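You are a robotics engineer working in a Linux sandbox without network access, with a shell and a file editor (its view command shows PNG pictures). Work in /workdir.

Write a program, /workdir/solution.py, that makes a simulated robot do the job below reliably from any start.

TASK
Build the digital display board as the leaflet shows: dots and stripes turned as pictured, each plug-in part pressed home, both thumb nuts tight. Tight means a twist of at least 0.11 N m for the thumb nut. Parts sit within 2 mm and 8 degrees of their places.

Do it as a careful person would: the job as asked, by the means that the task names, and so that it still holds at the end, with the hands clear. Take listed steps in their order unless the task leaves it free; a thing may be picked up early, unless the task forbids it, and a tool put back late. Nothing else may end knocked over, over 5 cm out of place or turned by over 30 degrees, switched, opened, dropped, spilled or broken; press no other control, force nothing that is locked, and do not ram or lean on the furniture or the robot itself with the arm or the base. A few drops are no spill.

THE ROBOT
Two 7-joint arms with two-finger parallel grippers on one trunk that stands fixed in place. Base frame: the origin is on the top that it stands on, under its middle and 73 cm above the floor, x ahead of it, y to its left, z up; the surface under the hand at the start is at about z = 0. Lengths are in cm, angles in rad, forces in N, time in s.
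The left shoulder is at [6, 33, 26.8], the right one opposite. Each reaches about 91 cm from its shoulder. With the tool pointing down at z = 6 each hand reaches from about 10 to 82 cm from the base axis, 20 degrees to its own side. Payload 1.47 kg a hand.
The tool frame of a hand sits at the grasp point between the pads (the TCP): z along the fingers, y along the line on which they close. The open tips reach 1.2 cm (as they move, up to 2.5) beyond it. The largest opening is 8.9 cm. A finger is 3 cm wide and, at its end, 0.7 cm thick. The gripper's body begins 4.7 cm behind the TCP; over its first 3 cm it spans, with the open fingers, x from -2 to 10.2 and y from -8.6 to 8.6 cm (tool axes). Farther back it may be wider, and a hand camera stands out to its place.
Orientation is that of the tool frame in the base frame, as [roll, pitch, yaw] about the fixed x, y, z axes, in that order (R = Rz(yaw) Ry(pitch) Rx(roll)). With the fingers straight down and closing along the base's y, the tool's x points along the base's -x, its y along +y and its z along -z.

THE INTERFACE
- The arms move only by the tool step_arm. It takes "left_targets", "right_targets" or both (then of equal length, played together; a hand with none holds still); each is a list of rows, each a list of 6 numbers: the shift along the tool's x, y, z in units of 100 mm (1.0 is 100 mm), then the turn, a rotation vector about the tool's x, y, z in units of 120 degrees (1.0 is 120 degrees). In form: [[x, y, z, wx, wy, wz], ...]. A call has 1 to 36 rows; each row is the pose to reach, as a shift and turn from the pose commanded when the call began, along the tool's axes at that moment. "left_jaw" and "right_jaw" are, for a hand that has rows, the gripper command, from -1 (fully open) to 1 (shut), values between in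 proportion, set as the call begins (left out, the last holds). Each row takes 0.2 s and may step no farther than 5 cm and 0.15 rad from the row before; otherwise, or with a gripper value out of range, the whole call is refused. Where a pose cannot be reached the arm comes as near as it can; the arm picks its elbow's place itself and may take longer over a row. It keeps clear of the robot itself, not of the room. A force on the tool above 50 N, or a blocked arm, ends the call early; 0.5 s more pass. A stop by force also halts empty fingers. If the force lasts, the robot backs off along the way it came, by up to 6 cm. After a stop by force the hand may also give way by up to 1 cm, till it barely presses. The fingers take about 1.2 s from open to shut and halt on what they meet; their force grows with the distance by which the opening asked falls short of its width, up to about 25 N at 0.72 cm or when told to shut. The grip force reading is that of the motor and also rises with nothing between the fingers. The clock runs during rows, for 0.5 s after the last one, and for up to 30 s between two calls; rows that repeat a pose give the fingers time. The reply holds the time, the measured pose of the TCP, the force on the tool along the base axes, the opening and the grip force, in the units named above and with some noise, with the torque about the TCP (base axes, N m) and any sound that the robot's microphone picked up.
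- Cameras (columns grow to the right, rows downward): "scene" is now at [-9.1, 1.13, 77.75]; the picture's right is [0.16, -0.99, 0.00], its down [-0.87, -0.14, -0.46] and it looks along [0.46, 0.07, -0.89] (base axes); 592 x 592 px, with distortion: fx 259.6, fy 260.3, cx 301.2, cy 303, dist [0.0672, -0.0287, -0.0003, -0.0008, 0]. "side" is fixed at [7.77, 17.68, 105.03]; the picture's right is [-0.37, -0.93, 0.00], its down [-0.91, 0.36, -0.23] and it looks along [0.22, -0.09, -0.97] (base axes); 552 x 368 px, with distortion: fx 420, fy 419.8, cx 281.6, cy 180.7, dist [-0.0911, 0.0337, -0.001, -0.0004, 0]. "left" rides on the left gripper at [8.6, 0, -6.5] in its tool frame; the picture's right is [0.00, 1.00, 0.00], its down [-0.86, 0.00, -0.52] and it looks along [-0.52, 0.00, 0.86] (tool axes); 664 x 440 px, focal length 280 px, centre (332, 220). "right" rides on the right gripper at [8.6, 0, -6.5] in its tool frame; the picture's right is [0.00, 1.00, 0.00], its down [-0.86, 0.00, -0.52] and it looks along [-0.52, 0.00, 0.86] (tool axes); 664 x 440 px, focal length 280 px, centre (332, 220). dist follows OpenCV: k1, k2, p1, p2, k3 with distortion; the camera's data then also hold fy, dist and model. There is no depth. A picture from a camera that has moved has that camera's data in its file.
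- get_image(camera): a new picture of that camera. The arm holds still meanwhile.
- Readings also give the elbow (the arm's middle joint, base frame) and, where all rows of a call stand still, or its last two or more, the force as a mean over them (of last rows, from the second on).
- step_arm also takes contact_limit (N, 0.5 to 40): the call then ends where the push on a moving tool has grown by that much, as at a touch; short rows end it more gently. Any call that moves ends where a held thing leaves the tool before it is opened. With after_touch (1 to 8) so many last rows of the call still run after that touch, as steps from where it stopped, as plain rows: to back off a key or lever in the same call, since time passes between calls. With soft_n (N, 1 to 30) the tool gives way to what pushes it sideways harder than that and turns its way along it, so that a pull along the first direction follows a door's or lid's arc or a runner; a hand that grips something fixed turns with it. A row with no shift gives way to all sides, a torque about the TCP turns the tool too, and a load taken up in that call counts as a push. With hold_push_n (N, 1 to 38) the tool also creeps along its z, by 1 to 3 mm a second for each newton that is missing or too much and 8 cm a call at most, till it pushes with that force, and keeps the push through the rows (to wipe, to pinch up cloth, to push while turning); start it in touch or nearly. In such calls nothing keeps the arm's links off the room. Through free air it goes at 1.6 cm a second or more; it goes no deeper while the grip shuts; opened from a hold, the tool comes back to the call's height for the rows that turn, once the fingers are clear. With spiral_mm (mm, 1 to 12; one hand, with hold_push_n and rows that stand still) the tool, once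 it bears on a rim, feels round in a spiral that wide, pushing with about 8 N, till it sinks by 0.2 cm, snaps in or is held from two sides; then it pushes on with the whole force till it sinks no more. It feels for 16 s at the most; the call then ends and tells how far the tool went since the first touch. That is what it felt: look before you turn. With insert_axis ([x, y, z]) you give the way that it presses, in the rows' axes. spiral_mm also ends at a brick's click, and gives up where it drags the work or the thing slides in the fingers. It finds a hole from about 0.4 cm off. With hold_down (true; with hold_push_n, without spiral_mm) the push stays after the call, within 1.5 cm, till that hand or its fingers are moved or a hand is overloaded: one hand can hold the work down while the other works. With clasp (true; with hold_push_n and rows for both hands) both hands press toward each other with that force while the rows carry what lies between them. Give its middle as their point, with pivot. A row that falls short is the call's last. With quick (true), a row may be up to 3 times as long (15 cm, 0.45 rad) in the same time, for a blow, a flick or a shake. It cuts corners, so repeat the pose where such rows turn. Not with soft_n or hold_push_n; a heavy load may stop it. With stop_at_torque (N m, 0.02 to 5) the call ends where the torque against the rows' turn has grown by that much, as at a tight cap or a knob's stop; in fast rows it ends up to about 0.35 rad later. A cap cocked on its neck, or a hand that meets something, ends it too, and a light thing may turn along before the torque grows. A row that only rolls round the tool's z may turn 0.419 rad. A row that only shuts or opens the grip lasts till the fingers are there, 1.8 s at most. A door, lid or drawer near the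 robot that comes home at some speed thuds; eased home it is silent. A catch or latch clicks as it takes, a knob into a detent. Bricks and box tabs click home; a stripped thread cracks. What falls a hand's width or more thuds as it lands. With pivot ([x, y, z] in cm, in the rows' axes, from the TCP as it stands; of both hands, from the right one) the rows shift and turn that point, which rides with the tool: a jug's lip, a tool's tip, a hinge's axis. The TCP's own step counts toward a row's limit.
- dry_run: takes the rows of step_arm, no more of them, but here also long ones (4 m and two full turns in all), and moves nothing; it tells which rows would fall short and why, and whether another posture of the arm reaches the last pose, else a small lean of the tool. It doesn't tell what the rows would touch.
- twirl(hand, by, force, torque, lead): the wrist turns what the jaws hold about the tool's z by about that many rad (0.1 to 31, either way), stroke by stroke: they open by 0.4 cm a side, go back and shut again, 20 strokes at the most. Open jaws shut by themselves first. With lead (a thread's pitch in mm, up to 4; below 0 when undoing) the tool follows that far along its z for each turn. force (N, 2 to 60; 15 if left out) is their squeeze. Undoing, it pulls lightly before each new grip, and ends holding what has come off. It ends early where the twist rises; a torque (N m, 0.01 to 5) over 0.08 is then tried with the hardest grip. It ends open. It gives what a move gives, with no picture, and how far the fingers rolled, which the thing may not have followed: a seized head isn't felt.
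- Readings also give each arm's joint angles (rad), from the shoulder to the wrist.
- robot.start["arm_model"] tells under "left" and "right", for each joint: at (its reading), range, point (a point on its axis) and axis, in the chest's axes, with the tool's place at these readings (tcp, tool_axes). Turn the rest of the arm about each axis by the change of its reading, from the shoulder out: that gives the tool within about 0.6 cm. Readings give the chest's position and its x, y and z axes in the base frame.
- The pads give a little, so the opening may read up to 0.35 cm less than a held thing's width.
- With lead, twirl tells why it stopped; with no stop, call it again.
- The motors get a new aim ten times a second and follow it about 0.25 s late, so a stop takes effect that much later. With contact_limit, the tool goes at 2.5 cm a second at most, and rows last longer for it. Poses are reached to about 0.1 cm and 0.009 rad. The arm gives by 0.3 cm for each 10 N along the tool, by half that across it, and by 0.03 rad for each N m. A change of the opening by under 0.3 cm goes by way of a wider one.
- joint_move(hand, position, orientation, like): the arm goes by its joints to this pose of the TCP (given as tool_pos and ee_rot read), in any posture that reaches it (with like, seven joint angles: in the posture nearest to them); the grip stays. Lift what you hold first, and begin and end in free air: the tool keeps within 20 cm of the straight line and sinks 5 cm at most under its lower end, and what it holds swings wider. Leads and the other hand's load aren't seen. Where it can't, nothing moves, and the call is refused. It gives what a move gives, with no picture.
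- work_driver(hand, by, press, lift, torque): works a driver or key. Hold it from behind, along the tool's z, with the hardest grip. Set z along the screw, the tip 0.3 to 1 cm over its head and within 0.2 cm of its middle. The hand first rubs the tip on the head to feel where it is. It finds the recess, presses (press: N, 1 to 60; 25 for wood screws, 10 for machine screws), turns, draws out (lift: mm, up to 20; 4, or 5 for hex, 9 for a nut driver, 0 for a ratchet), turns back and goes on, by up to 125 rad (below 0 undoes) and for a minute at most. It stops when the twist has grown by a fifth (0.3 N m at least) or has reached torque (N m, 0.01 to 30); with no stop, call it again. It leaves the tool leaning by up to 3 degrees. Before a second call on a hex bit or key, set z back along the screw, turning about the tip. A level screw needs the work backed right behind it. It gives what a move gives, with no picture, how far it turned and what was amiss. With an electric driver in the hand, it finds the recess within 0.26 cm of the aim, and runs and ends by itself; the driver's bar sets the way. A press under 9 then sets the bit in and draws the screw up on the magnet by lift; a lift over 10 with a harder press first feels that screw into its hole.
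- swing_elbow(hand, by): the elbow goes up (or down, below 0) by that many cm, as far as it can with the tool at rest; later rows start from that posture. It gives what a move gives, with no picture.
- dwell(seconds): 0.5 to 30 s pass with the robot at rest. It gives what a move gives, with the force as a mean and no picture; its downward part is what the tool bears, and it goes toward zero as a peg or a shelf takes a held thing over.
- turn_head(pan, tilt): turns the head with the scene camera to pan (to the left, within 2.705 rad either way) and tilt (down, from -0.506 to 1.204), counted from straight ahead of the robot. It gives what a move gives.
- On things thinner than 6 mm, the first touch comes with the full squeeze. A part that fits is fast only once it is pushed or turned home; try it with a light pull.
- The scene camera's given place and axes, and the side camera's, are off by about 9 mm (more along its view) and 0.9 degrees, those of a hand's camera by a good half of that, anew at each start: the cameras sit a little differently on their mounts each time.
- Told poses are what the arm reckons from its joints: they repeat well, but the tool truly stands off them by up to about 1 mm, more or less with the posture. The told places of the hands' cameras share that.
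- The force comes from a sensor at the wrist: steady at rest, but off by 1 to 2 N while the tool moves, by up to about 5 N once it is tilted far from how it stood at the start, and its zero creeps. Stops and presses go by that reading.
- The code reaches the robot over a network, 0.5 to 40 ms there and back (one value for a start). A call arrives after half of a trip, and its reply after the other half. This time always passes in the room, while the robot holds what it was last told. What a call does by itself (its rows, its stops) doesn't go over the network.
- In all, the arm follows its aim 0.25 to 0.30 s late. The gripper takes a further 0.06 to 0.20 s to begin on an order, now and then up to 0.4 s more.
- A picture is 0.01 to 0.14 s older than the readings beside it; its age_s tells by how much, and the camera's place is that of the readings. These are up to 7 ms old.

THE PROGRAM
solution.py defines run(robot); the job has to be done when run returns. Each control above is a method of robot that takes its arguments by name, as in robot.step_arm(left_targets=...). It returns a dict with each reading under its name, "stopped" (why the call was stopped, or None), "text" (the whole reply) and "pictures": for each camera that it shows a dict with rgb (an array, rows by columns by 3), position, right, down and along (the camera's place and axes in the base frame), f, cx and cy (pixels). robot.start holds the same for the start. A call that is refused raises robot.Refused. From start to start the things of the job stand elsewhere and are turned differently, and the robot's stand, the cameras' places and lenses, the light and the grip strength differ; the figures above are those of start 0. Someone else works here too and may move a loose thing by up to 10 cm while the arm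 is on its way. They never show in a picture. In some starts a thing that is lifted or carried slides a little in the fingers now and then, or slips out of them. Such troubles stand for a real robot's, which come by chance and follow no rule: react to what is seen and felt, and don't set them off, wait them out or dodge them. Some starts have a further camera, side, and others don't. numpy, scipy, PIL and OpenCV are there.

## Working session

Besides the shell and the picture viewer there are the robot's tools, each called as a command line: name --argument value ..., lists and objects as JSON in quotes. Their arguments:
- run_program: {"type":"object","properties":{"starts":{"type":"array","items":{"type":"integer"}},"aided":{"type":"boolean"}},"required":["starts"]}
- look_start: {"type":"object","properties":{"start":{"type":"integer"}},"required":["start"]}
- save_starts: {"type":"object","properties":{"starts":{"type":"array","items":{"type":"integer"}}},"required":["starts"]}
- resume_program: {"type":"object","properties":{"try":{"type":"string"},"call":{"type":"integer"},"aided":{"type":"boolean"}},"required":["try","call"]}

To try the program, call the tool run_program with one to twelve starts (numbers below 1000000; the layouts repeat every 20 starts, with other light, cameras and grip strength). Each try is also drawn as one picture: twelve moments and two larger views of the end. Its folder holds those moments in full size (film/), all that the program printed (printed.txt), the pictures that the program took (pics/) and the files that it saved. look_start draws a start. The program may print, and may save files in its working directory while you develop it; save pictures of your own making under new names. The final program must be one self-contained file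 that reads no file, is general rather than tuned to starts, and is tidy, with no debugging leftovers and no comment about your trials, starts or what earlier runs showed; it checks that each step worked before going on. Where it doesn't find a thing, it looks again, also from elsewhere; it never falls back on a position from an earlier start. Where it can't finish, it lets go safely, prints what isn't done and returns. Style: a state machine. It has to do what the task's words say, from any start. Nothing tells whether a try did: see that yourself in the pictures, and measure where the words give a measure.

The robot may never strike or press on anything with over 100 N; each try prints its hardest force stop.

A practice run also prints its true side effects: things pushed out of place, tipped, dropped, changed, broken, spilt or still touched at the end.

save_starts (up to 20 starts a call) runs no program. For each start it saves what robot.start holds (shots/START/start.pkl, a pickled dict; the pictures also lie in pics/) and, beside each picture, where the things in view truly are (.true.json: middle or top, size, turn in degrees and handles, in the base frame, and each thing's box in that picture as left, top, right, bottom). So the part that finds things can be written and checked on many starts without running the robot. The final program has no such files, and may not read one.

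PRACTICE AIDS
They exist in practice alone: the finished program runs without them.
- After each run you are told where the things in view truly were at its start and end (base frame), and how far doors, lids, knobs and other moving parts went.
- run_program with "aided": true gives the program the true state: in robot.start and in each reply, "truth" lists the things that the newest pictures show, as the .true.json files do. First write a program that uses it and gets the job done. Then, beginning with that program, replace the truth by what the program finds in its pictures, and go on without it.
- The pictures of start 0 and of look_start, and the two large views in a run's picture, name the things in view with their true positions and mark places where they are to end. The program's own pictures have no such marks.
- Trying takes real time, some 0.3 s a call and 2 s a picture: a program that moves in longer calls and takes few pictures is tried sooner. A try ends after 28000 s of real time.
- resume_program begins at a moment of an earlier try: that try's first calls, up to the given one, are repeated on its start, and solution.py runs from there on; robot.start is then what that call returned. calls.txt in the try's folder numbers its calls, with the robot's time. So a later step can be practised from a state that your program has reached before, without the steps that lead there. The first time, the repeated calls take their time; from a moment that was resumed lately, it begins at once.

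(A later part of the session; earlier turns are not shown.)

View /workdir/v/m.png

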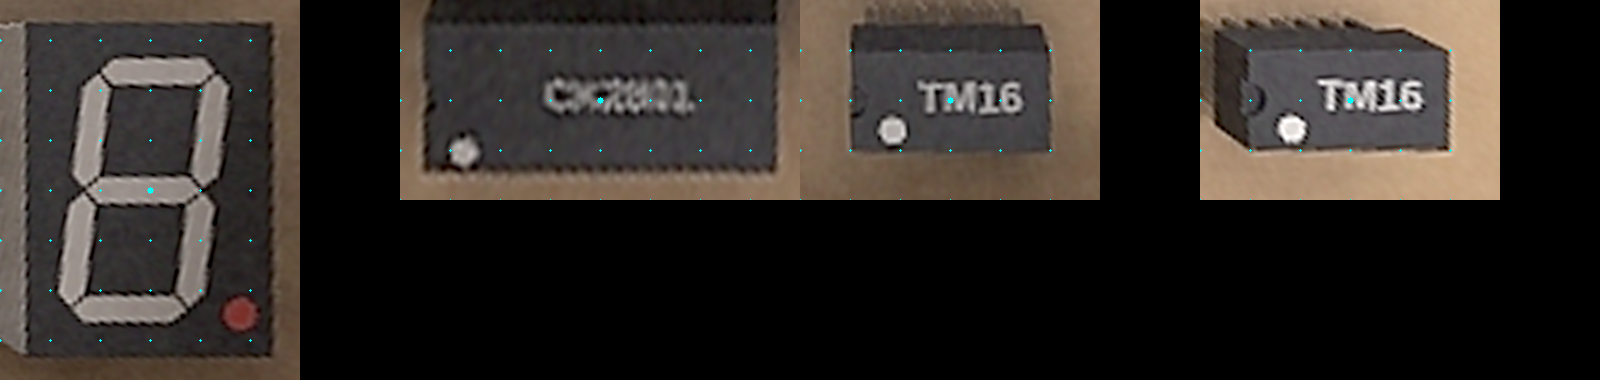

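View /workdir/v/m2.png

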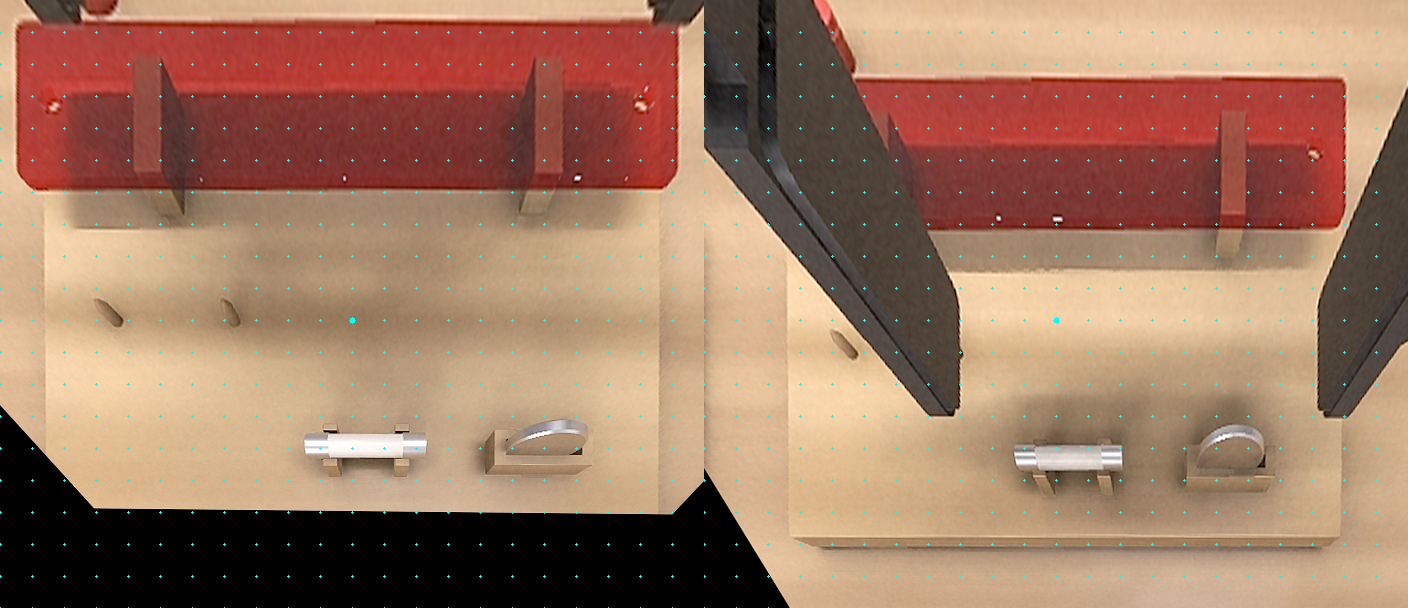

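```bash
cd /workdir && ls -la . src exp runs && cat mk.sh && cat src/a_geom.py src/b_kin.py
```

```text
.:
total 92
drwxr-xr-x  9 agent agent  4096 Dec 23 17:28 .
drwxr-xr-x 22 root  root   4096 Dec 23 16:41 ..
-rw-r--r--  1 agent agent   461 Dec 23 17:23 dev.py
drwxr-xr-x  2 agent agent  4096 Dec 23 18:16 exp
-rwxr-xr-x  1 agent agent    61 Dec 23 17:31 mk.sh
-rw-r--r--  1 agent agent  1423 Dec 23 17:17 ortho.py
drwxr-xr-x  2 agent agent  4096 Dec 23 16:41 pics
drwxr-xr-x 16 agent agent  4096 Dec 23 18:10 runs
drwxr-xr-x 22 agent agent  4096 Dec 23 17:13 shots
-rw-r--r--  1 agent agent  1161 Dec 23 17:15 show.py
-rw-r--r--  1 agent agent 30713 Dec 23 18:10 solution.py
drwxr-xr-x  2 agent agent  4096 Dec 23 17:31 src
drwxr-xr-x  3 agent agent  4096 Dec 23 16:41 start0
-rw-r--r--  1 agent agent   642 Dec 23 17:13 truth.py
drwxr-xr-x  2 agent agent  4096 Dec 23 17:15 v

exp:
total 112
drwxr-xr-x 2 agent agent 4096 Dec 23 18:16 .
drwxr-xr-x 9 agent agent 4096 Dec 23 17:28 ..
-rw-r--r-- 1 agent agent 3565 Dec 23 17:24 ba0.pkl
-rw-r--r-- 1 agent agent 3386 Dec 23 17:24 ba0.py
-rw-r--r-- 1 agent agent  818 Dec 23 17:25 col0.py
-rw-r--r-- 1 agent agent  595 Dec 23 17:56 cr.py
-rw-r--r-- 1 agent agent 2699 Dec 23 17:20 e1.py
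-rw-r--r-- 1 agent agent 2499 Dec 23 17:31 e2.py
-rw-r--r-- 1 agent agent  896 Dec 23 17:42 e3.py
-rw-r--r-- 1 agent agent  246 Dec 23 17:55 e4.py
-rw-r--r-- 1 agent agent 2917 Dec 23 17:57 e5.py
-rw-r--r-- 1 agent agent 1404 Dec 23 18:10 e6.py
-rw-r--r-- 1 agent agent 1020 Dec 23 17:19 kin0.py
-rw-r--r-- 1 agent agent 1029 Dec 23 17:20 kin1.py
-rw-r--r-- 1 agent agent  756 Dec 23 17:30 kin2.py
-rw-r--r-- 1 agent agent 2339 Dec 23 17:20 lib0.py
-rw-r--r-- 1 agent agent 1941 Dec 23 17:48 log.py
-rw-r--r-- 1 agent agent 2284 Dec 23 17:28 m1.py
-rw-r--r-- 1 agent agent 1887 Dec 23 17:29 m2.py
-rw-r--r-- 1 agent agent 1459 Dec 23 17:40 m3.py
-rw-r--r-- 1 agent agent 1349 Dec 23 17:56 m4.py
-rw-r--r-- 1 agent agent  709 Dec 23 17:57 m5.py
-rw-r--r-- 1 agent agent 4373 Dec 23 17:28 meas.py
-rw-r--r-- 1 agent agent 1114 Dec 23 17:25 or1.py
-rw-r--r-- 1 agent agent  701 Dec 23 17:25 or2.py
-rw-r--r-- 1 agent agent 1247 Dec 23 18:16 or3.py
-rw-r--r-- 1 agent agent 1597 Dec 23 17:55 plib.py

runs:
total 64
drwxr-xr-x 16 agent agent 4096 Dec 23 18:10 .
drwxr-xr-x  9 agent agent 4096 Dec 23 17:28 ..
drwxr-xr-x  4 agent agent 4096 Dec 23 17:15 002_start0
drwxr-xr-x  4 agent agent 4096 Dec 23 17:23 003_start0
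drwxr-xr-x  4 agent agent 4096 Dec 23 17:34 004_start0
drwxr-xr-x  4 agent agent 4096 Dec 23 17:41 005_start0
drwxr-xr-x  4 agent agent 4096 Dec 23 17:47 006_start0
drwxr-xr-x  4 agent agent 4096 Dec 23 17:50 007_start0
drwxr-xr-x  4 agent agent 4096 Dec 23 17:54 008_start0
drwxr-xr-x  4 agent agent 4096 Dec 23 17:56 009_start0
drwxr-xr-x  4 agent agent 4096 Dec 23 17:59 010_start0
drwxr-xr-x  4 agent agent 4096 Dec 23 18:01 011_start0
drwxr-xr-x  4 agent agent 4096 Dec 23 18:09 012_start0
drwxr-xr-x  4 agent agent 4096 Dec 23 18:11 013_start20
drwxr-xr-x  4 agent agent 4096 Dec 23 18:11 013_start40
drwxr-xr-x  4 agent agent 4096 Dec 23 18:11 013_start60

src:
total 48
drwxr-xr-x 2 agent agent  4096 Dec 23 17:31 .
drwxr-xr-x 9 agent agent  4096 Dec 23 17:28 ..
-rw-r--r-- 1 agent agent  1650 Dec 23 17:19 a_geom.py
-rw-r--r-- 1 agent agent  4580 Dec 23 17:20 b_kin.py
-rw-r--r-- 1 agent agent  6322 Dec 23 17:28 c_solid.py
-rw-r--r-- 1 agent agent  1420 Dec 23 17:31 d_models.py
-rw-r--r-- 1 agent agent   799 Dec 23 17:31 e_view.py
-rw-r--r-- 1 agent agent 11000 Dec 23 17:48 g_arm.py
#!/bin/bash
cat src/[a-z]_*.py exp/log.py "$@" > solution.py
import time
from dataclasses import dataclass, field

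import cv2
import numpy as np
from scipy import ndimage, optimize
from scipy.spatial.transform import Rotation

# ----------------------------------------------------------------------------
# Geometry. Lengths are in cm, poses are 4 x 4 matrices in the base frame.
# ----------------------------------------------------------------------------

X, Y, Z = np.eye(3)


def unit(v):
    v = np.asarray(v, float)
    return v / np.maximum(np.linalg.norm(v, axis=-1, keepdims=True), 1e-12)


def rot(axis, degrees):
    return Rotation.from_rotvec(np.radians(degrees) * unit(axis)).as_matrix()


def pose(p=(0, 0, 0), R=None):
    T = np.eye(4)
    T[:3, 3] = p
    if R is not None:
        T[:3, :3] = R
    return T


def inv(T):
    return pose(-T[:3, :3].T @ T[:3, 3], T[:3, :3].T)


def apply(T, points):
    return np.asarray(points, float) @ T[:3, :3].T + T[:3, 3]


def shifted(T, by):
    return pose(T[:3, 3] + by, T[:3, :3])


def twist(v):
    """The pose of a shift v[:3] and a rotation vector v[3:]."""
    return pose(v[:3], cv2.Rodrigues(np.array(v[3:6], float))[0])


def rotvec(R):
    return Rotation.from_matrix(R).as_rotvec()


def angle_between(a, b):
    return float(np.degrees(np.arccos(np.clip(unit(a) @ unit(b), -1, 1))))


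def heading(v):
    return float(np.degrees(np.arctan2(v[1], v[0])))


def wrap(degrees, period=360):
    return (degrees + period / 2) % period - period / 2


def downward(side, lean=0.0):
    """Tool axes with the camera toward the heading `side`, raised by `lean` degrees."""
    return rot(Z, side) @ rot(Y, -lean) @ np.diag([1.0, -1.0, -1.0])

# ----------------------------------------------------------------------------
# Arm kinematics
# ----------------------------------------------------------------------------


class Chain:
    """One arm's joints, from the model that the robot tells."""

    def __init__(self, model, chest):
        self.at = np.array(model["at"])
        self.low, self.high = np.array(model["range"]).T
        self.points = np.array(model["point"]) + chest
        self.axes = unit(model["axis"])
        self.tool = pose(np.array(model["tcp"]) + chest, Rotation.from_matrix(np.array(model["tool_axes"]).T).as_matrix())
        self.shoulder = self.points[0]
        self.sense = np.sign(self.axes[0, 2])
        self.balls = self._balls()

    def _balls(self):
        """Spheres round the links: (joint that carries it, centre at the model's readings, radius)."""
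        upright = self.frames(np.zeros((1, 7)))[0]
        outline = [(1, 0, 0, 6, 6), (1, 0, 9, 4, 6), (2, 0, 18, 0, 6), (2, 5.2, 29.3, 3, 6), (3, 5.2, 29.3, 6.5, 5),
                   (3, -2.5, 31, 5, 5), (3, -2.5, 39, 2, 5), (4, -2.5, 47, 0, 5), (4, -2.5, 55, 3, 5),
                   (4, -2.5, 63.5, 4, 5), (5, -10, 63.5, 0, 5), (5, -10, 70, 0, 4.5)]
        return [(j, apply(inv(upright[j]), self.shoulder + [x, s * y, z]), r)
                for j, x, z, y, r in outline for s in ((1, -1) if y else (1,))]

    def frames(self, q):
        """For postures q (n x 7), how each link has moved from the model's readings."""
        out = np.empty((len(q), 7, 4, 4))
        T = np.eye(4)
        for j in range(7):
            K = np.cross(np.eye(3), self.axes[j])
            a = (q[:, j] - self.at[j])[:, None, None]
            step = np.tile(np.eye(4), (len(q), 1, 1))
            step[:, :3, :3] += np.sin(a) * K + (1 - np.cos(a)) * (K @ K)
            step[:, :3, 3] = self.points[j] - step[:, :3, :3] @ self.points[j]
            out[:, j] = T = T @ step
        return out

    def tool_at(self, q):
        return self.frames(np.atleast_2d(q))[:, 6] @ self.tool

    def spheres(self, q):
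        """Centres (n x k x 3) and radii (k) of the spheres round the links."""
        F = self.frames(np.atleast_2d(q))
        centres = np.stack([F[:, j, :3, :3] @ c + F[:, j, :3, 3] for j, c, _ in self.balls], 1)
        return centres, np.array([r for _, _, r in self.balls])

    def solve(self, targets, q, rounds=25):
        """Postures near q (n x 7) that reach the targets (n x 4 x 4), and which of them do."""
        q = np.array(q, float)
        for _ in range(rounds):
            F = self.frames(q)
            T = F[:, 6] @ self.tool
            error = np.hstack([(targets[:, :3, 3] - T[:, :3, 3]) / 30,
                               rotvec(targets[:, :3, :3] @ T[:, :3, :3].transpose(0, 2, 1))])
            size = np.linalg.norm(error, axis=1)
            if size.max() < 3e-4:
                break
            axes = np.einsum("njab,jb->nja", F[:, :, :3, :3], self.axes)
            points = np.einsum("njab,jb->nja", F[:, :, :3, :3], self.points) + F[:, :, :3, 3]
            J = np.concatenate([np.cross(axes, T[:, None, :3, 3] - points) / 30, axes], 2)
            gain = np.linalg.solve(J.transpose(0, 2, 1) @ J + 1e-3 * np.eye(6), error[..., None])
            step = (J @ gain)[..., 0]
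            q += step / np.maximum(1, np.abs(step).max(1, keepdims=True) / 0.5)
            q[:, :6] = np.clip(q[:, :6], self.low[:6], self.high[:6])
        q[:, 6] = wrap(q[:, 6], 2 * np.pi)
        return q, (size < 2e-3) & (self.slack(q) >= 0)

    def slack(self, q):
        """How far the postures are from the nearest joint limit."""
        return np.minimum(q - self.low, self.high - q).min(-1)

    def postures(self, target):
        """Postures that reach the target with the elbow swung to different sides."""
        flange = apply(target, [0, 0, -15]) - self.shoulder
        toward = np.arctan2(flange[1], flange[0])
        bend = np.interp(np.hypot(*flange[:2]), [20, 70], [-0.5, 0.8])
        seeds = [[self.sense * (toward - swing), bend, self.sense * swing, 2.6 - bend, 0, 0.6, 0]
                 for swing in (0, 0.4, -0.4, 0.8, -0.8, 1.3, -1.3)]
        seeds += [[self.sense * toward, bend, 0, 2.6 - bend, roll, 0.3, 0] for roll in (1.2, -1.2, 2.4, -2.4)]
        seeds = np.array(seeds)
        spin = (self.tool_at(seeds)[:, :3, :3].transpose(0, 2, 1) @ target[:3, :3])
        seeds[:, 6] = self.sense * np.arctan2(spin[:, 1, 0] - spin[:, 0, 1], spin[:, 0, 0] + spin[:, 1, 1])
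        q, good = self.solve(np.tile(target, (len(seeds), 1, 1)), seeds)
        return q[good]
```

```bash
cd /workdir && cat src/c_solid.py src/d_models.py src/e_view.py
```

```text
# ----------------------------------------------------------------------------
# Shapes: convex solids with painted faces
# ----------------------------------------------------------------------------


@dataclass
class Solid:
    corners: np.ndarray
    faces: list
    paints: list
    flat: bool = False
    thin: bool = False

    def __post_init__(self):
        loops = [self.corners[f] for f in self.faces]
        self.normals = unit([np.cross(p, np.roll(p, -1, 0)).sum(0) for p in loops])
        self.offsets = np.array([n @ p[0] for n, p in zip(self.normals, loops)])

    def moved(self, T):
        return Solid(apply(T, self.corners), self.faces, self.paints, self.flat, self.thin)


def prism(outline, z0, z1, paint, top=None, bottom=None, **flags):
    """A convex outline drawn up from z0 to z1; `paint` is one for all sides, or a list."""
    outline = np.array(outline, float)
    n = len(outline)
    if np.sum(outline[:, 0] * np.roll(outline[:, 1], -1) - outline[:, 1] * np.roll(outline[:, 0], -1)) < 0:
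        outline = outline[::-1]
    sides = [paint] * n if isinstance(paint, str) else list(paint)
    corners = np.vstack([np.c_[outline, np.full(n, z0)], np.c_[outline, np.full(n, z1)]])
    faces = [[i, (i + 1) % n, (i + 1) % n + n, i + n] for i in range(n)] + [list(range(n, 2 * n)), list(range(n))[::-1]]
    return Solid(corners, faces, sides + [top or sides[0], bottom or sides[0]], **flags)


def oblong(x, y, length, width):
    return [(x + i * length / 2, y + j * width / 2) for i, j in ((-1, -1), (1, -1), (1, 1), (-1, 1))]


def circle(x, y, radius, n=24):
    a = (np.arange(n) + 0.5) * 2 * np.pi / n
    return np.c_[x + radius * np.cos(a), y + radius * np.sin(a)]


def mark(outline, z, paint):
    """Print on an upward face at the height z."""
    return prism(outline, z - 0.001, z + 0.008, paint, flat=True)


class Shape:
    """Solids with sample points along their edges and over their faces."""

    def __init__(self, solids, step=0.1):
        self.solids = solids
        self.corners = np.vstack([s.corners for s in solids])
        self.centre = (self.corners.min(0) + self.corners.max(0)) / 2
        self.radius = np.linalg.norm(self.corners - self.centre, axis=1).max()
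        self.step = step
        bodies = [s for s in solids if not s.flat] or solids
        self.plane_normals = np.vstack([s.normals for s in bodies])
        self.plane_offsets = np.concatenate([s.offsets for s in bodies])
        self.first_plane = np.cumsum([0] + [len(s.faces) for s in bodies[:-1]])
        self._edges = None
        self._skins = {}

    def distance(self, points):
        """A lower bound of the distance from points to the shape; below 0 inside it."""
        gaps = points @ self.plane_normals.T - self.plane_offsets
        return np.maximum.reduceat(gaps, self.first_plane, axis=-1).min(-1)

    def hides(self, points, eye, grow=-0.005):
        """Which of the points the shape hides from the eye."""
        gaps = (points @ self.plane_normals.T - self.plane_offsets - grow).astype(np.float32)
        rate = (self.plane_normals @ eye - self.plane_offsets - grow).astype(np.float32) - gaps
        rate[np.abs(rate) < 1e-6] = 1e-6
        t = -gaps / rate
        enter = np.maximum.reduceat(np.where(rate < 0, t, 0), self.first_plane, axis=1)
        leave = np.minimum.reduceat(np.where(rate > 0, t, 1), self.first_plane, axis=1)
        return (np.maximum(enter, 0) < leave).any(1)

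    @property
    def edges(self):
        """Points on the edges, with the edge's direction and the normals and paints of its two faces."""
        if self._edges is None:
            rows, paints = [], []
            for s in self.solids:
                if s.thin:
                    continue
                owner = {(f[i - 1], f[i]): k for k, f in enumerate(s.faces) for i in range(len(f))}
                for (i, j), a in owner.items():
                    b, along = owner[j, i], s.corners[j] - s.corners[i]
                    length = np.linalg.norm(along)
                    if i < j and length > 0.015:
                        n = max(1, round(length / self.step))
                        for t in (np.arange(n) + 0.5) / n:
                            rows.append([s.corners[i] + t * along, along / n, s.normals[a], s.normals[b]])
                            paints.append([PAINTS.index(s.paints[a]), PAINTS.index(s.paints[b])])
            self._edges = *np.array(rows).transpose(1, 0, 2), np.array(paints)
        return self._edges

    def skin(self, step):
        """Points over the outer faces, with their normals scaled by the area that they stand for, and their paints."""
        if step not in self._skins:
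            points, areas, paints = [], [], []
            marks = [s for s in self.solids if s.flat]
            for s in self.solids:
                for face, normal, paint in zip(s.faces, s.normals, s.paints):
                    if s.thin or (s.flat and face is not s.faces[-2]):
                        continue
                    p, area = scatter(s.corners[face], normal, step)
                    keep = self.distance(p + 0.02 * normal) > 0
                    for m in marks:
                        if m is not s:
                            keep &= ((p + 0.004 * normal) @ m.normals.T - m.offsets).max(1) > 0
                    points += list(p[keep])
                    areas += [normal * area] * keep.sum()
                    paints += [PAINTS.index(paint)] * keep.sum()
            self._skins[step] = np.array(points, np.float32), np.array(areas, np.float32), np.array(paints)
        return self._skins[step]


def scatter(loop, normal, step):
    """Points spread evenly over a convex face, and the area of each."""
    sides = np.roll(loop, -1, 0) - loop
    u = unit(sides[np.linalg.norm(sides, axis=1).argmax()])
    axes = np.array([u, np.cross(normal, u)])
    flat = (loop - loop[0]) @ axes.T
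    low, span = flat.min(0), np.ptp(flat, axis=0)
    n = np.maximum(1, np.round(span / step)).astype(int)
    grid = low + (np.argwhere(np.ones(n)) + 0.5) * span / n
    points = loop[0] + grid @ axes
    inward = np.cross(normal, sides)
    points = points[(points @ inward.T >= np.sum(inward * loop, 1)).all(1)]
    return points, np.linalg.norm(np.cross(loop, np.roll(loop, -1, 0)).sum(0)) / 2 / max(len(points), 1)

# ----------------------------------------------------------------------------
# What the things look like
# ----------------------------------------------------------------------------

PAINTS = ["black", "white", "red", "green", "blue", "metal", "wood", "pink", "brown", "orange", "yellow", "brass",
          "slot", "navy", "glass", "grey"]

# Spheres round the hand in the tool frame (x, y, z, radius); the last HAND_TIPS are the fingers.
HAND_BALLS = np.array([[0, 0, -13, 5], [0, 2.5, -8.5, 4], [0, -2.5, -8.5, 4], [0, 6, -5, 2.6], [0, -6, -5, 2.6],
                       [8.9, 0, -6.8, 2.3], [6, 0, -10, 2.3], [0, 2.5, -2, 2.2], [0, -2.5, -2, 2.2], [0, 0, 0.8, 1.7]])
HAND_TIPS = 3


def room_shape(board, leaflet):
    """Walls, leaflet, camera mast and arm columns, from the board's place and the middle of the leaflet's foot."""
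    wedge = prism([(0, 0), (22, 0), (22, 34), (20, 34)], -22, 22, "white").moved(leaflet @ pose(R=rot(X, 90)))
    return Shape([
        prism(oblong(0, board[1] + 61.5 + 50, 400, 100), -80, 200, "white"),
        prism(oblong(board[0] + 39 + 50, 0, 100, 400), -80, 200, "white"),
        wedge,
        prism(circle(0, 0, 5, 8), 0, 12, "grey"),
        prism(oblong(-1.5, 0, 20, 5.5), 8, 12, "black"),
        prism(circle(0, 0, 2.7, 8), 0, 75, "black").moved(pose([-1.5, 0, 11], rot(Y, -11))),
        *[prism(circle(6, y, 5, 12), 0, 20, "white") for y in (33, -33)],
    ])

# ----------------------------------------------------------------------------
# Pictures
# ----------------------------------------------------------------------------


def told_pose(picture):
    axes = np.array([picture["right"], picture["down"], picture["along"]], float).T
    return pose(picture["position"], Rotation.from_matrix(axes).as_matrix())


class Camera:
    """A hand camera: where the robot says it is mounted, and how far off that it truly sits."""

    def __init__(self, picture, tool):
        self.told_mount = inv(tool) @ told_pose(picture)
        self.error = np.eye(4)


class View:
    def __init__(self, picture, camera, opening):
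        self.rgb = np.asarray(picture["rgb"])
        self.camera, self.opening = camera, opening
        self.told = told_pose(picture)
```

```bash
cd /workdir && cat src/g_arm.py exp/log.py dev.py show.py truth.py
```

```text
# ----------------------------------------------------------------------------
# Moving the arms
# ----------------------------------------------------------------------------

CRUISE_HEIGHT = 9.0
ROOM_MARGIN = 1.2
FULL_OPENING = 8.89


class Trouble(Exception):
    """A step did not work; the state machine decides how to go on."""


def between(a, b, shift_step, turn_step, long_way=False):
    """Poses from a (left out) to b, evenly spaced. The turn about the vertical may go the long way round."""
    turn = b[:3, :3] @ a[:3, :3].T
    spin = np.arctan2(turn[1, 0] - turn[0, 1], turn[0, 0] + turn[1, 1])
    tip = rotvec(rot(Z, -np.degrees(spin)) @ turn)
    if long_way:
        spin -= np.copysign(2 * np.pi, spin)
    shift = b[:3, 3] - a[:3, 3]
    n = int(max(np.linalg.norm(shift) / shift_step, np.hypot(spin, np.linalg.norm(tip)) / turn_step)) + 1
    return [pose(a[:3, 3] + t * shift, rot(Z, np.degrees(t * spin)) @ twist(np.r_[0, 0, 0, t * tip])[:3, :3] @ a[:3, :3])
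            for t in np.arange(1, n + 1) / n]


def through(poses, shift_step=3.5, turn_step=0.135):
    return [T for a, b in zip(poses, poses[1:]) for T in between(a, b, shift_step, turn_step)]


def at_cruise(T):
    """The pose T, raised till the whole hand is above the things on the table."""
    lowest = (apply(T, HAND_BALLS[:, :3])[:, 2] - HAND_BALLS[:, 3]).min()
    return shifted(T, max(0.0, CRUISE_HEIGHT - lowest) * Z)


class Arm:
    def __init__(self, rig, name):
        self.rig, self.name = rig, name
        self.chain = Chain(rig.reading["arm_model"][name], np.array(rig.reading["chest position"]))
        self.camera = Camera(rig.reading["pictures"][name] if name in rig.reading["pictures"] else rig.robot.get_image(camera=name)["pictures"][name], self.pose)
        self.aim = self.pose

    def _read(self, key):
        return np.array(self.rig.reading[f"{self.name}_{key}"], float)

    pose = property(lambda self: pose(self._read("tool_pos"), Rotation.from_euler("xyz", self._read("ee_rot")).as_matrix()))
    joints = property(lambda self: self._read("joint angles"))
    opening = property(lambda self: float(self._read("opening")))
    force = property(lambda self: self._read("ft_force"))
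    torque = property(lambda self: self._read("ft_torque"))
    other = property(lambda self: self.rig.arms["right" if self.name == "left" else "left"])

    def look(self):
        picture = self.rig.robot.get_image(camera=self.name)["pictures"][self.name]
        return View(picture, self.camera, self.opening)

    # -- plain moves

    def follow(self, poses, width=None, rest=0, **options):
        """Go through the poses, one to a row. Tells why the robot stopped, if it did."""
        poses = list(poses) + [poses[-1]] * rest
        if width is not None:
            options[f"{self.name}_jaw"] = float(np.clip(1 - 2 * width / FULL_OPENING, -1, 1))
        while poses:
            rows = []
            for T in poses[:36]:
                step = inv(self.aim) @ T
                turn = rotvec(step[:3, :3])
                if rows and np.linalg.norm(turn) > 2.9:
                    break
                rows.append([float(v) for v in np.r_[step[:3, 3] / 10, turn / np.radians(120)]])
            stopped = self.rig.call("step_arm", **{f"{self.name}_targets": rows}, **options)["stopped"]
            if stopped:
                self.aim = self.pose
                return stopped
            self.aim, poses = poses[len(rows) - 1], poses[len(rows):]
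        return None

    def glide(self, *poses, step=3.5, **options):
        return self.follow(through([self.aim, *poses], step), **options)

    def stay(self, rows=1, **options):
        return self.follow([self.aim] * rows, **options)

    def settle(self, target, within=0.02):
        """Correct the pose till it reads as the target."""
        for _ in range(4):
            miss = inv(self.pose) @ target
            if np.linalg.norm(miss[:3, 3]) < within and np.linalg.norm(rotvec(miss[:3, :3])) < 0.004:
                break
            self.glide(target, rest=1)

    # -- moves that keep clear of the room

    def spheres(self, q):
        centres, radii = self.chain.spheres(q)
        tools = self.chain.tool_at(q)
        hand = np.einsum("nab,kb->nka", tools[:, :3, :3], HAND_BALLS[:, :3]) + tools[:, None, :3, 3]
        return np.concatenate([centres, hand], 1), np.r_[radii, HAND_BALLS[:, 3]]

    def clearance(self, q, alone=False):
        """The least gap, at each posture, to the room, the arm's own upper part and the other arm."""
        centres, radii = self.spheres(q)
        gap = (self.rig.room.distance(centres[:, 2:]) - radii[2:]).min(1)
        gap = np.minimum(gap, (centres[:, 2:-HAND_TIPS, 2] - radii[2:-HAND_TIPS]).min(1))
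        hand = len(radii) - len(HAND_BALLS) - 4
        own = np.linalg.norm(centres[:, hand:, None] - centres[:, None, :5], axis=-1) - radii[hand:, None] - radii[:5]
        gap = np.minimum(gap, own.min((1, 2)) + 1.5)
        if not alone:
            others, other_radii = self.other.spheres(self.other.joints)
            apart = np.linalg.norm(centres[:, :, None] - others[0], axis=-1) - radii[:, None] - other_radii
            gap = np.minimum(gap, apart.min((1, 2)))
        return gap

    def track(self, q, poses):
        """The postures (n x rows x 7) that the arm takes along the poses from the postures q, and which get through."""
        q = np.atleast_2d(q)
        path, good = [], np.ones(len(q), bool)
        for T in poses:
            after, reached = self.chain.solve(np.tile(T, (len(q), 1, 1)), q, rounds=8)
            good &= reached & (self.chain.slack(after) > 0.02) & (np.abs(after - q).max(1) < 0.8)
            path.append(after)
            q = after
            if not good.any():
                break
        return np.stack(path, 1), good

    def strain(self, q, poses, alone=False):
        """How awkward it is to go through the poses from each of the postures q; infinite where it can't be done."""
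        path, good = self.track(q, poses)
        if not good.any():
            return np.full(len(good), np.inf)
        gap = self.clearance(path.reshape(-1, 7), alone).reshape(len(path), -1).min(1)
        slack = self.chain.slack(path).min(1)
        cost = (np.abs(path[:, -1, 2]) + 0.5 * np.abs(path[:, -1, 4]) + np.maximum(0, 5 - gap)
                + 8 * np.maximum(0, 0.2 - slack))
        return np.where(good & (gap > ROOM_MARGIN), cost, np.inf)

    def best_postures(self, poses, alone=False):
        """Postures above the first pose from which all the poses are reached, the easiest first, and their strain."""
        top = at_cruise(poses[0])
        q = self.chain.postures(poses[0])
        if len(q):
            path, good = self.track(q, through([poses[0], top]))
            q = path[good, -1]
        if not len(q):
            return q, np.zeros(0)
        cost = self.strain(q, [top] + through([top, *poses]), alone)
        order = [i for i in np.argsort(cost) if np.isfinite(cost[i])]
        return q[order], cost[order]

    def reach_cost(self, *poses):
        cost = self.best_postures(poses, alone=True)[1]
        return cost[0] if len(cost) else np.inf

    def _safe(self, path):
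        """Whether a path of postures keeps its distance, or at least comes no closer than it starts."""
        gap = self.clearance(np.vstack([self.joints, path]))
        return gap.min() > min(ROOM_MARGIN, gap[0] - 0.15)

    def _go(self, poses, **options):
        stopped = self.follow(poses, **options)
        if stopped or np.linalg.norm(self.pose[:3, 3] - poses[-1][:3, 3]) > 0.6:
            raise Trouble(f"the {self.name} arm did not get through: {stopped or 'it fell short'}")

    def rise(self):
        top = at_cruise(self.pose)
        if top[2, 3] > self.pose[2, 3] + 0.3:
            self._go(through([self.pose, top]))

    def travel(self, target, then=(), width=None, low=None):
        """Go to the target, in a posture from which the poses `then` can be reached.

        `low` tells whether a row of poses clears the things on the table; without it the hand goes over the top.
        """
        postures, costs = self.best_postures([target, *then])
        here, top = self.pose, at_cruise(target)
        routes = [through([here, at_cruise(here)]) + between(at_cruise(here), top, 3.5, 0.135, way) + through([top, target])
                  for way in (False, True)]
        if low and low(through([here, target], 0.7, 0.07)):
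            routes.insert(0, through([here, target]))
        for route in routes:
            path, good = self.track(self.joints, route)
            if good[0] and self._safe(path[0]):
                cost = self.strain(path[:, -1], [target] + through([target, *then]))[0]
                if cost < (costs[0] + 1.2 if len(costs) else np.inf):
                    return self._go(route, width=width, rest=1)
        if not len(postures):
            raise Trouble(f"the {self.name} arm can't reach {target[:3, 3].round(1)}")
        self.rise()
        if not any(self._swing(q) for q in postures[:4]):
            raise Trouble(f"the {self.name} arm finds no free way to {target[:3, 3].round(1)}")
        return self._go(through([self.pose, target]), width=width, rest=1)

    def _swing(self, goal):
        """Change to a posture by the joints, straight or by way of a raised one."""
        start = self.joints
        middle = (start + goal) / 2
        raised = middle - [0, 0.3, 0, 0.1, 0, 0, 0]
        ahead = np.r_[self.chain.postures(pose(self.chain.shoulder + [30, -0.15 * self.chain.shoulder[1], -3], downward(0)))[0, :6], middle[6]]
        for stops in ([goal], [raised, goal], [ahead, goal]):
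            path = np.vstack([np.linspace(a, b, 30) for a, b in zip([start] + stops, stops)])
            centres, radii = self.spheres(path)
            if self._safe(path) and (centres[:, :, 2] - radii).min() > CRUISE_HEIGHT - 2.5:
                try:
                    for q in stops:
                        self._joint_move(q)
                    return True
                except self.rig.robot.Refused:
                    start = self.joints
        return False

    def _joint_move(self, q):
        T = self.chain.tool_at(q)[0]
        reply = self.rig.call("joint_move", hand=self.name, position=T[:3, 3].tolist(), like=q.tolist(),
                              orientation=Rotation.from_matrix(T[:3, :3]).as_euler("xyz").tolist())
        self.aim = self.pose if reply["stopped"] else T
        if reply["stopped"]:
            raise Trouble(f"the {self.name} arm was stopped: {reply['stopped']}")


class Rig:
    """The robot with its latest readings, and the room as far as it is known."""

    def __init__(self, robot):
        self.robot, self.reading = robot, robot.start
        self.room = None
        self.arms = {name: Arm(self, name) for name in ("left", "right")}

    def call(self, control, **arguments):
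        self.reading = getattr(self.robot, control)(**arguments)
        return self.reading

import pickle as _pickle
class Logged:
    """dev only: prints every call, keeps the data of every picture"""
    def __init__(s,robot):
        s._r=robot; s.start=dict(robot.start)
        if 'arm_model' not in s.start:
            s.start['arm_model']=_pickle.load(open('/workdir/shots/0/start.pkl','rb'))['arm_model']
        s.start.setdefault('pictures',{})
        s.Refused=robot.Refused; s.meta=[]; s.last=robot.start; s.tag=''; s.n=0; s.t0=time.time()
    def __getattr__(s,name):
        def f(**kw):
            try: r=getattr(s._r,name)(**kw)
            except s.Refused as e:
                print('   REFUSED',name,e); raise
            s.n+=1
            if name=='get_image':
                c=kw['camera']; p=dict(r['pictures'][c]); p.pop('rgb'); L=s.last
                s.meta.append(dict(p,cam=c,tag=s.tag,call=s.n,T={k:pose(L[k+'_tool_pos'],Rotation.from_euler('xyz',L[k+'_ee_rot']).as_matrix()) for k in ('left','right')},w={k:L[k+'_opening'] for k in ('left','right')},truth=r.get('truth')))
                _pickle.dump(s.meta,open('meta.pkl','wb')); print(f'   #{s.n} pic {len(s.meta)-1} {c} {s.tag}')
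            elif 't' in r:
                s.last=r; h=kw.get('hand') or ('left' if 'left_targets' in kw else 'right' if 'right_targets' in kw else s.__dict__.get('h','right')); s.h=h
                extra=[l for l in r['text'].split('\n') if not l.startswith(('t:','left_','right_','chest','head','left joints','right joints','hardest'))]
                o={k:(round(v,2) if isinstance(v,float) else v) for k,v in kw.items() if not k.endswith('targets') and k not in ('hand','position','orientation','like')}
                print(f"   #{s.n} {r['t']:.1f} {name[:5]} {h[0]} {len(kw.get(h+'_targets',[]))} {o or ''} p={r[h+'_tool_pos']} F={r[h+'_ft_force']} w={r[h+'_opening']} g={r[h+'_gripper_force']}",r['stopped'] or '',' | '.join(x for x in extra if x!=r['stopped']))
            return r
        return f
import pickle,glob,cv2,numpy as np,os
def load(run):
    d=glob.glob(f'/workdir/runs/{run:03d}_*')[0]
    meta=pickle.load(open(d+'/meta.pkl','rb'))
    files=[f for f in sorted(glob.glob(d+'/pics/*.png'),key=lambda f:int(os.path.basename(f).split('_')[0])) if not os.path.basename(f).startswith('000')]
    assert len(files)==len(meta),(len(files),len(meta))
    for m,f in zip(meta,files): m['file']=f; m['rgb']=cv2.imread(f)[:,:,::-1].copy()
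    return meta
import sys,cv2,numpy as np
def montage(files,out,cols=2,scale=1.0,flip=True,crop=None):
    ims=[]
    for f in files:
        im=cv2.imread(f) if isinstance(f,str) else f
        if flip: im=im[::-1,::-1].copy()
        if crop: im=im[crop[1]:crop[3],crop[0]:crop[2]]
        im=cv2.resize(im,None,fx=scale,fy=scale,interpolation=cv2.INTER_CUBIC)
        if isinstance(f,str): cv2.putText(im,f.split('/')[-1][:-4],(4,16),0,0.5,(0,255,255),1)
        ims.append(im)
    h=max(i.shape[0] for i in ims); w=max(i.shape[1] for i in ims)
    ims=[cv2.copyMakeBorder(i,0,h-i.shape[0],0,w-i.shape[1],0) for i in ims]
    while len(ims)%cols: ims.append(np.zeros_like(ims[0]))
    cv2.imwrite(out,np.vstack([np.hstack(ims[i:i+cols]) for i in range(0,len(ims),cols)]))
if __name__=='__main__':
    import argparse
    a=argparse.ArgumentParser(); a.add_argument('f',nargs='+'); a.add_argument('-o',default='v/m.png'); a.add_argument('-c',type=int,default=2); a.add_argument('-s',type=float,default=1); a.add_argument('-n',action='store_true'); a.add_argument('-r')
    a=a.parse_args(); montage(a.f,a.o,a.c,a.s,not a.n,[int(x) for x in a.r.split(',')] if a.r else None)
import json,glob
def things(s):
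    out={}
    for f in sorted(glob.glob(f'shots/{s}/pics/000_*.true.json')):
        for t in json.load(open(f))['things']:
            out[(t['name'],tuple(t['centre']))]=t
    return list(out.values())
if __name__=='__main__':
    import collections
    by=collections.defaultdict(list)
    for s in range(20):
        for t in things(s): by[t['name']].append((s,t))
    for n,l in by.items():
        print(n,l[0][1]['size'],len(l), {k for _,t in l for k in t})
        print('  '+' | '.join(f"{s}:{t['centre'][0]:.0f},{t['centre'][1]:.0f},{t['centre'][2]} y{t['yaw']:.0f} t{t.get('tilt')}" for s,t in l))
```

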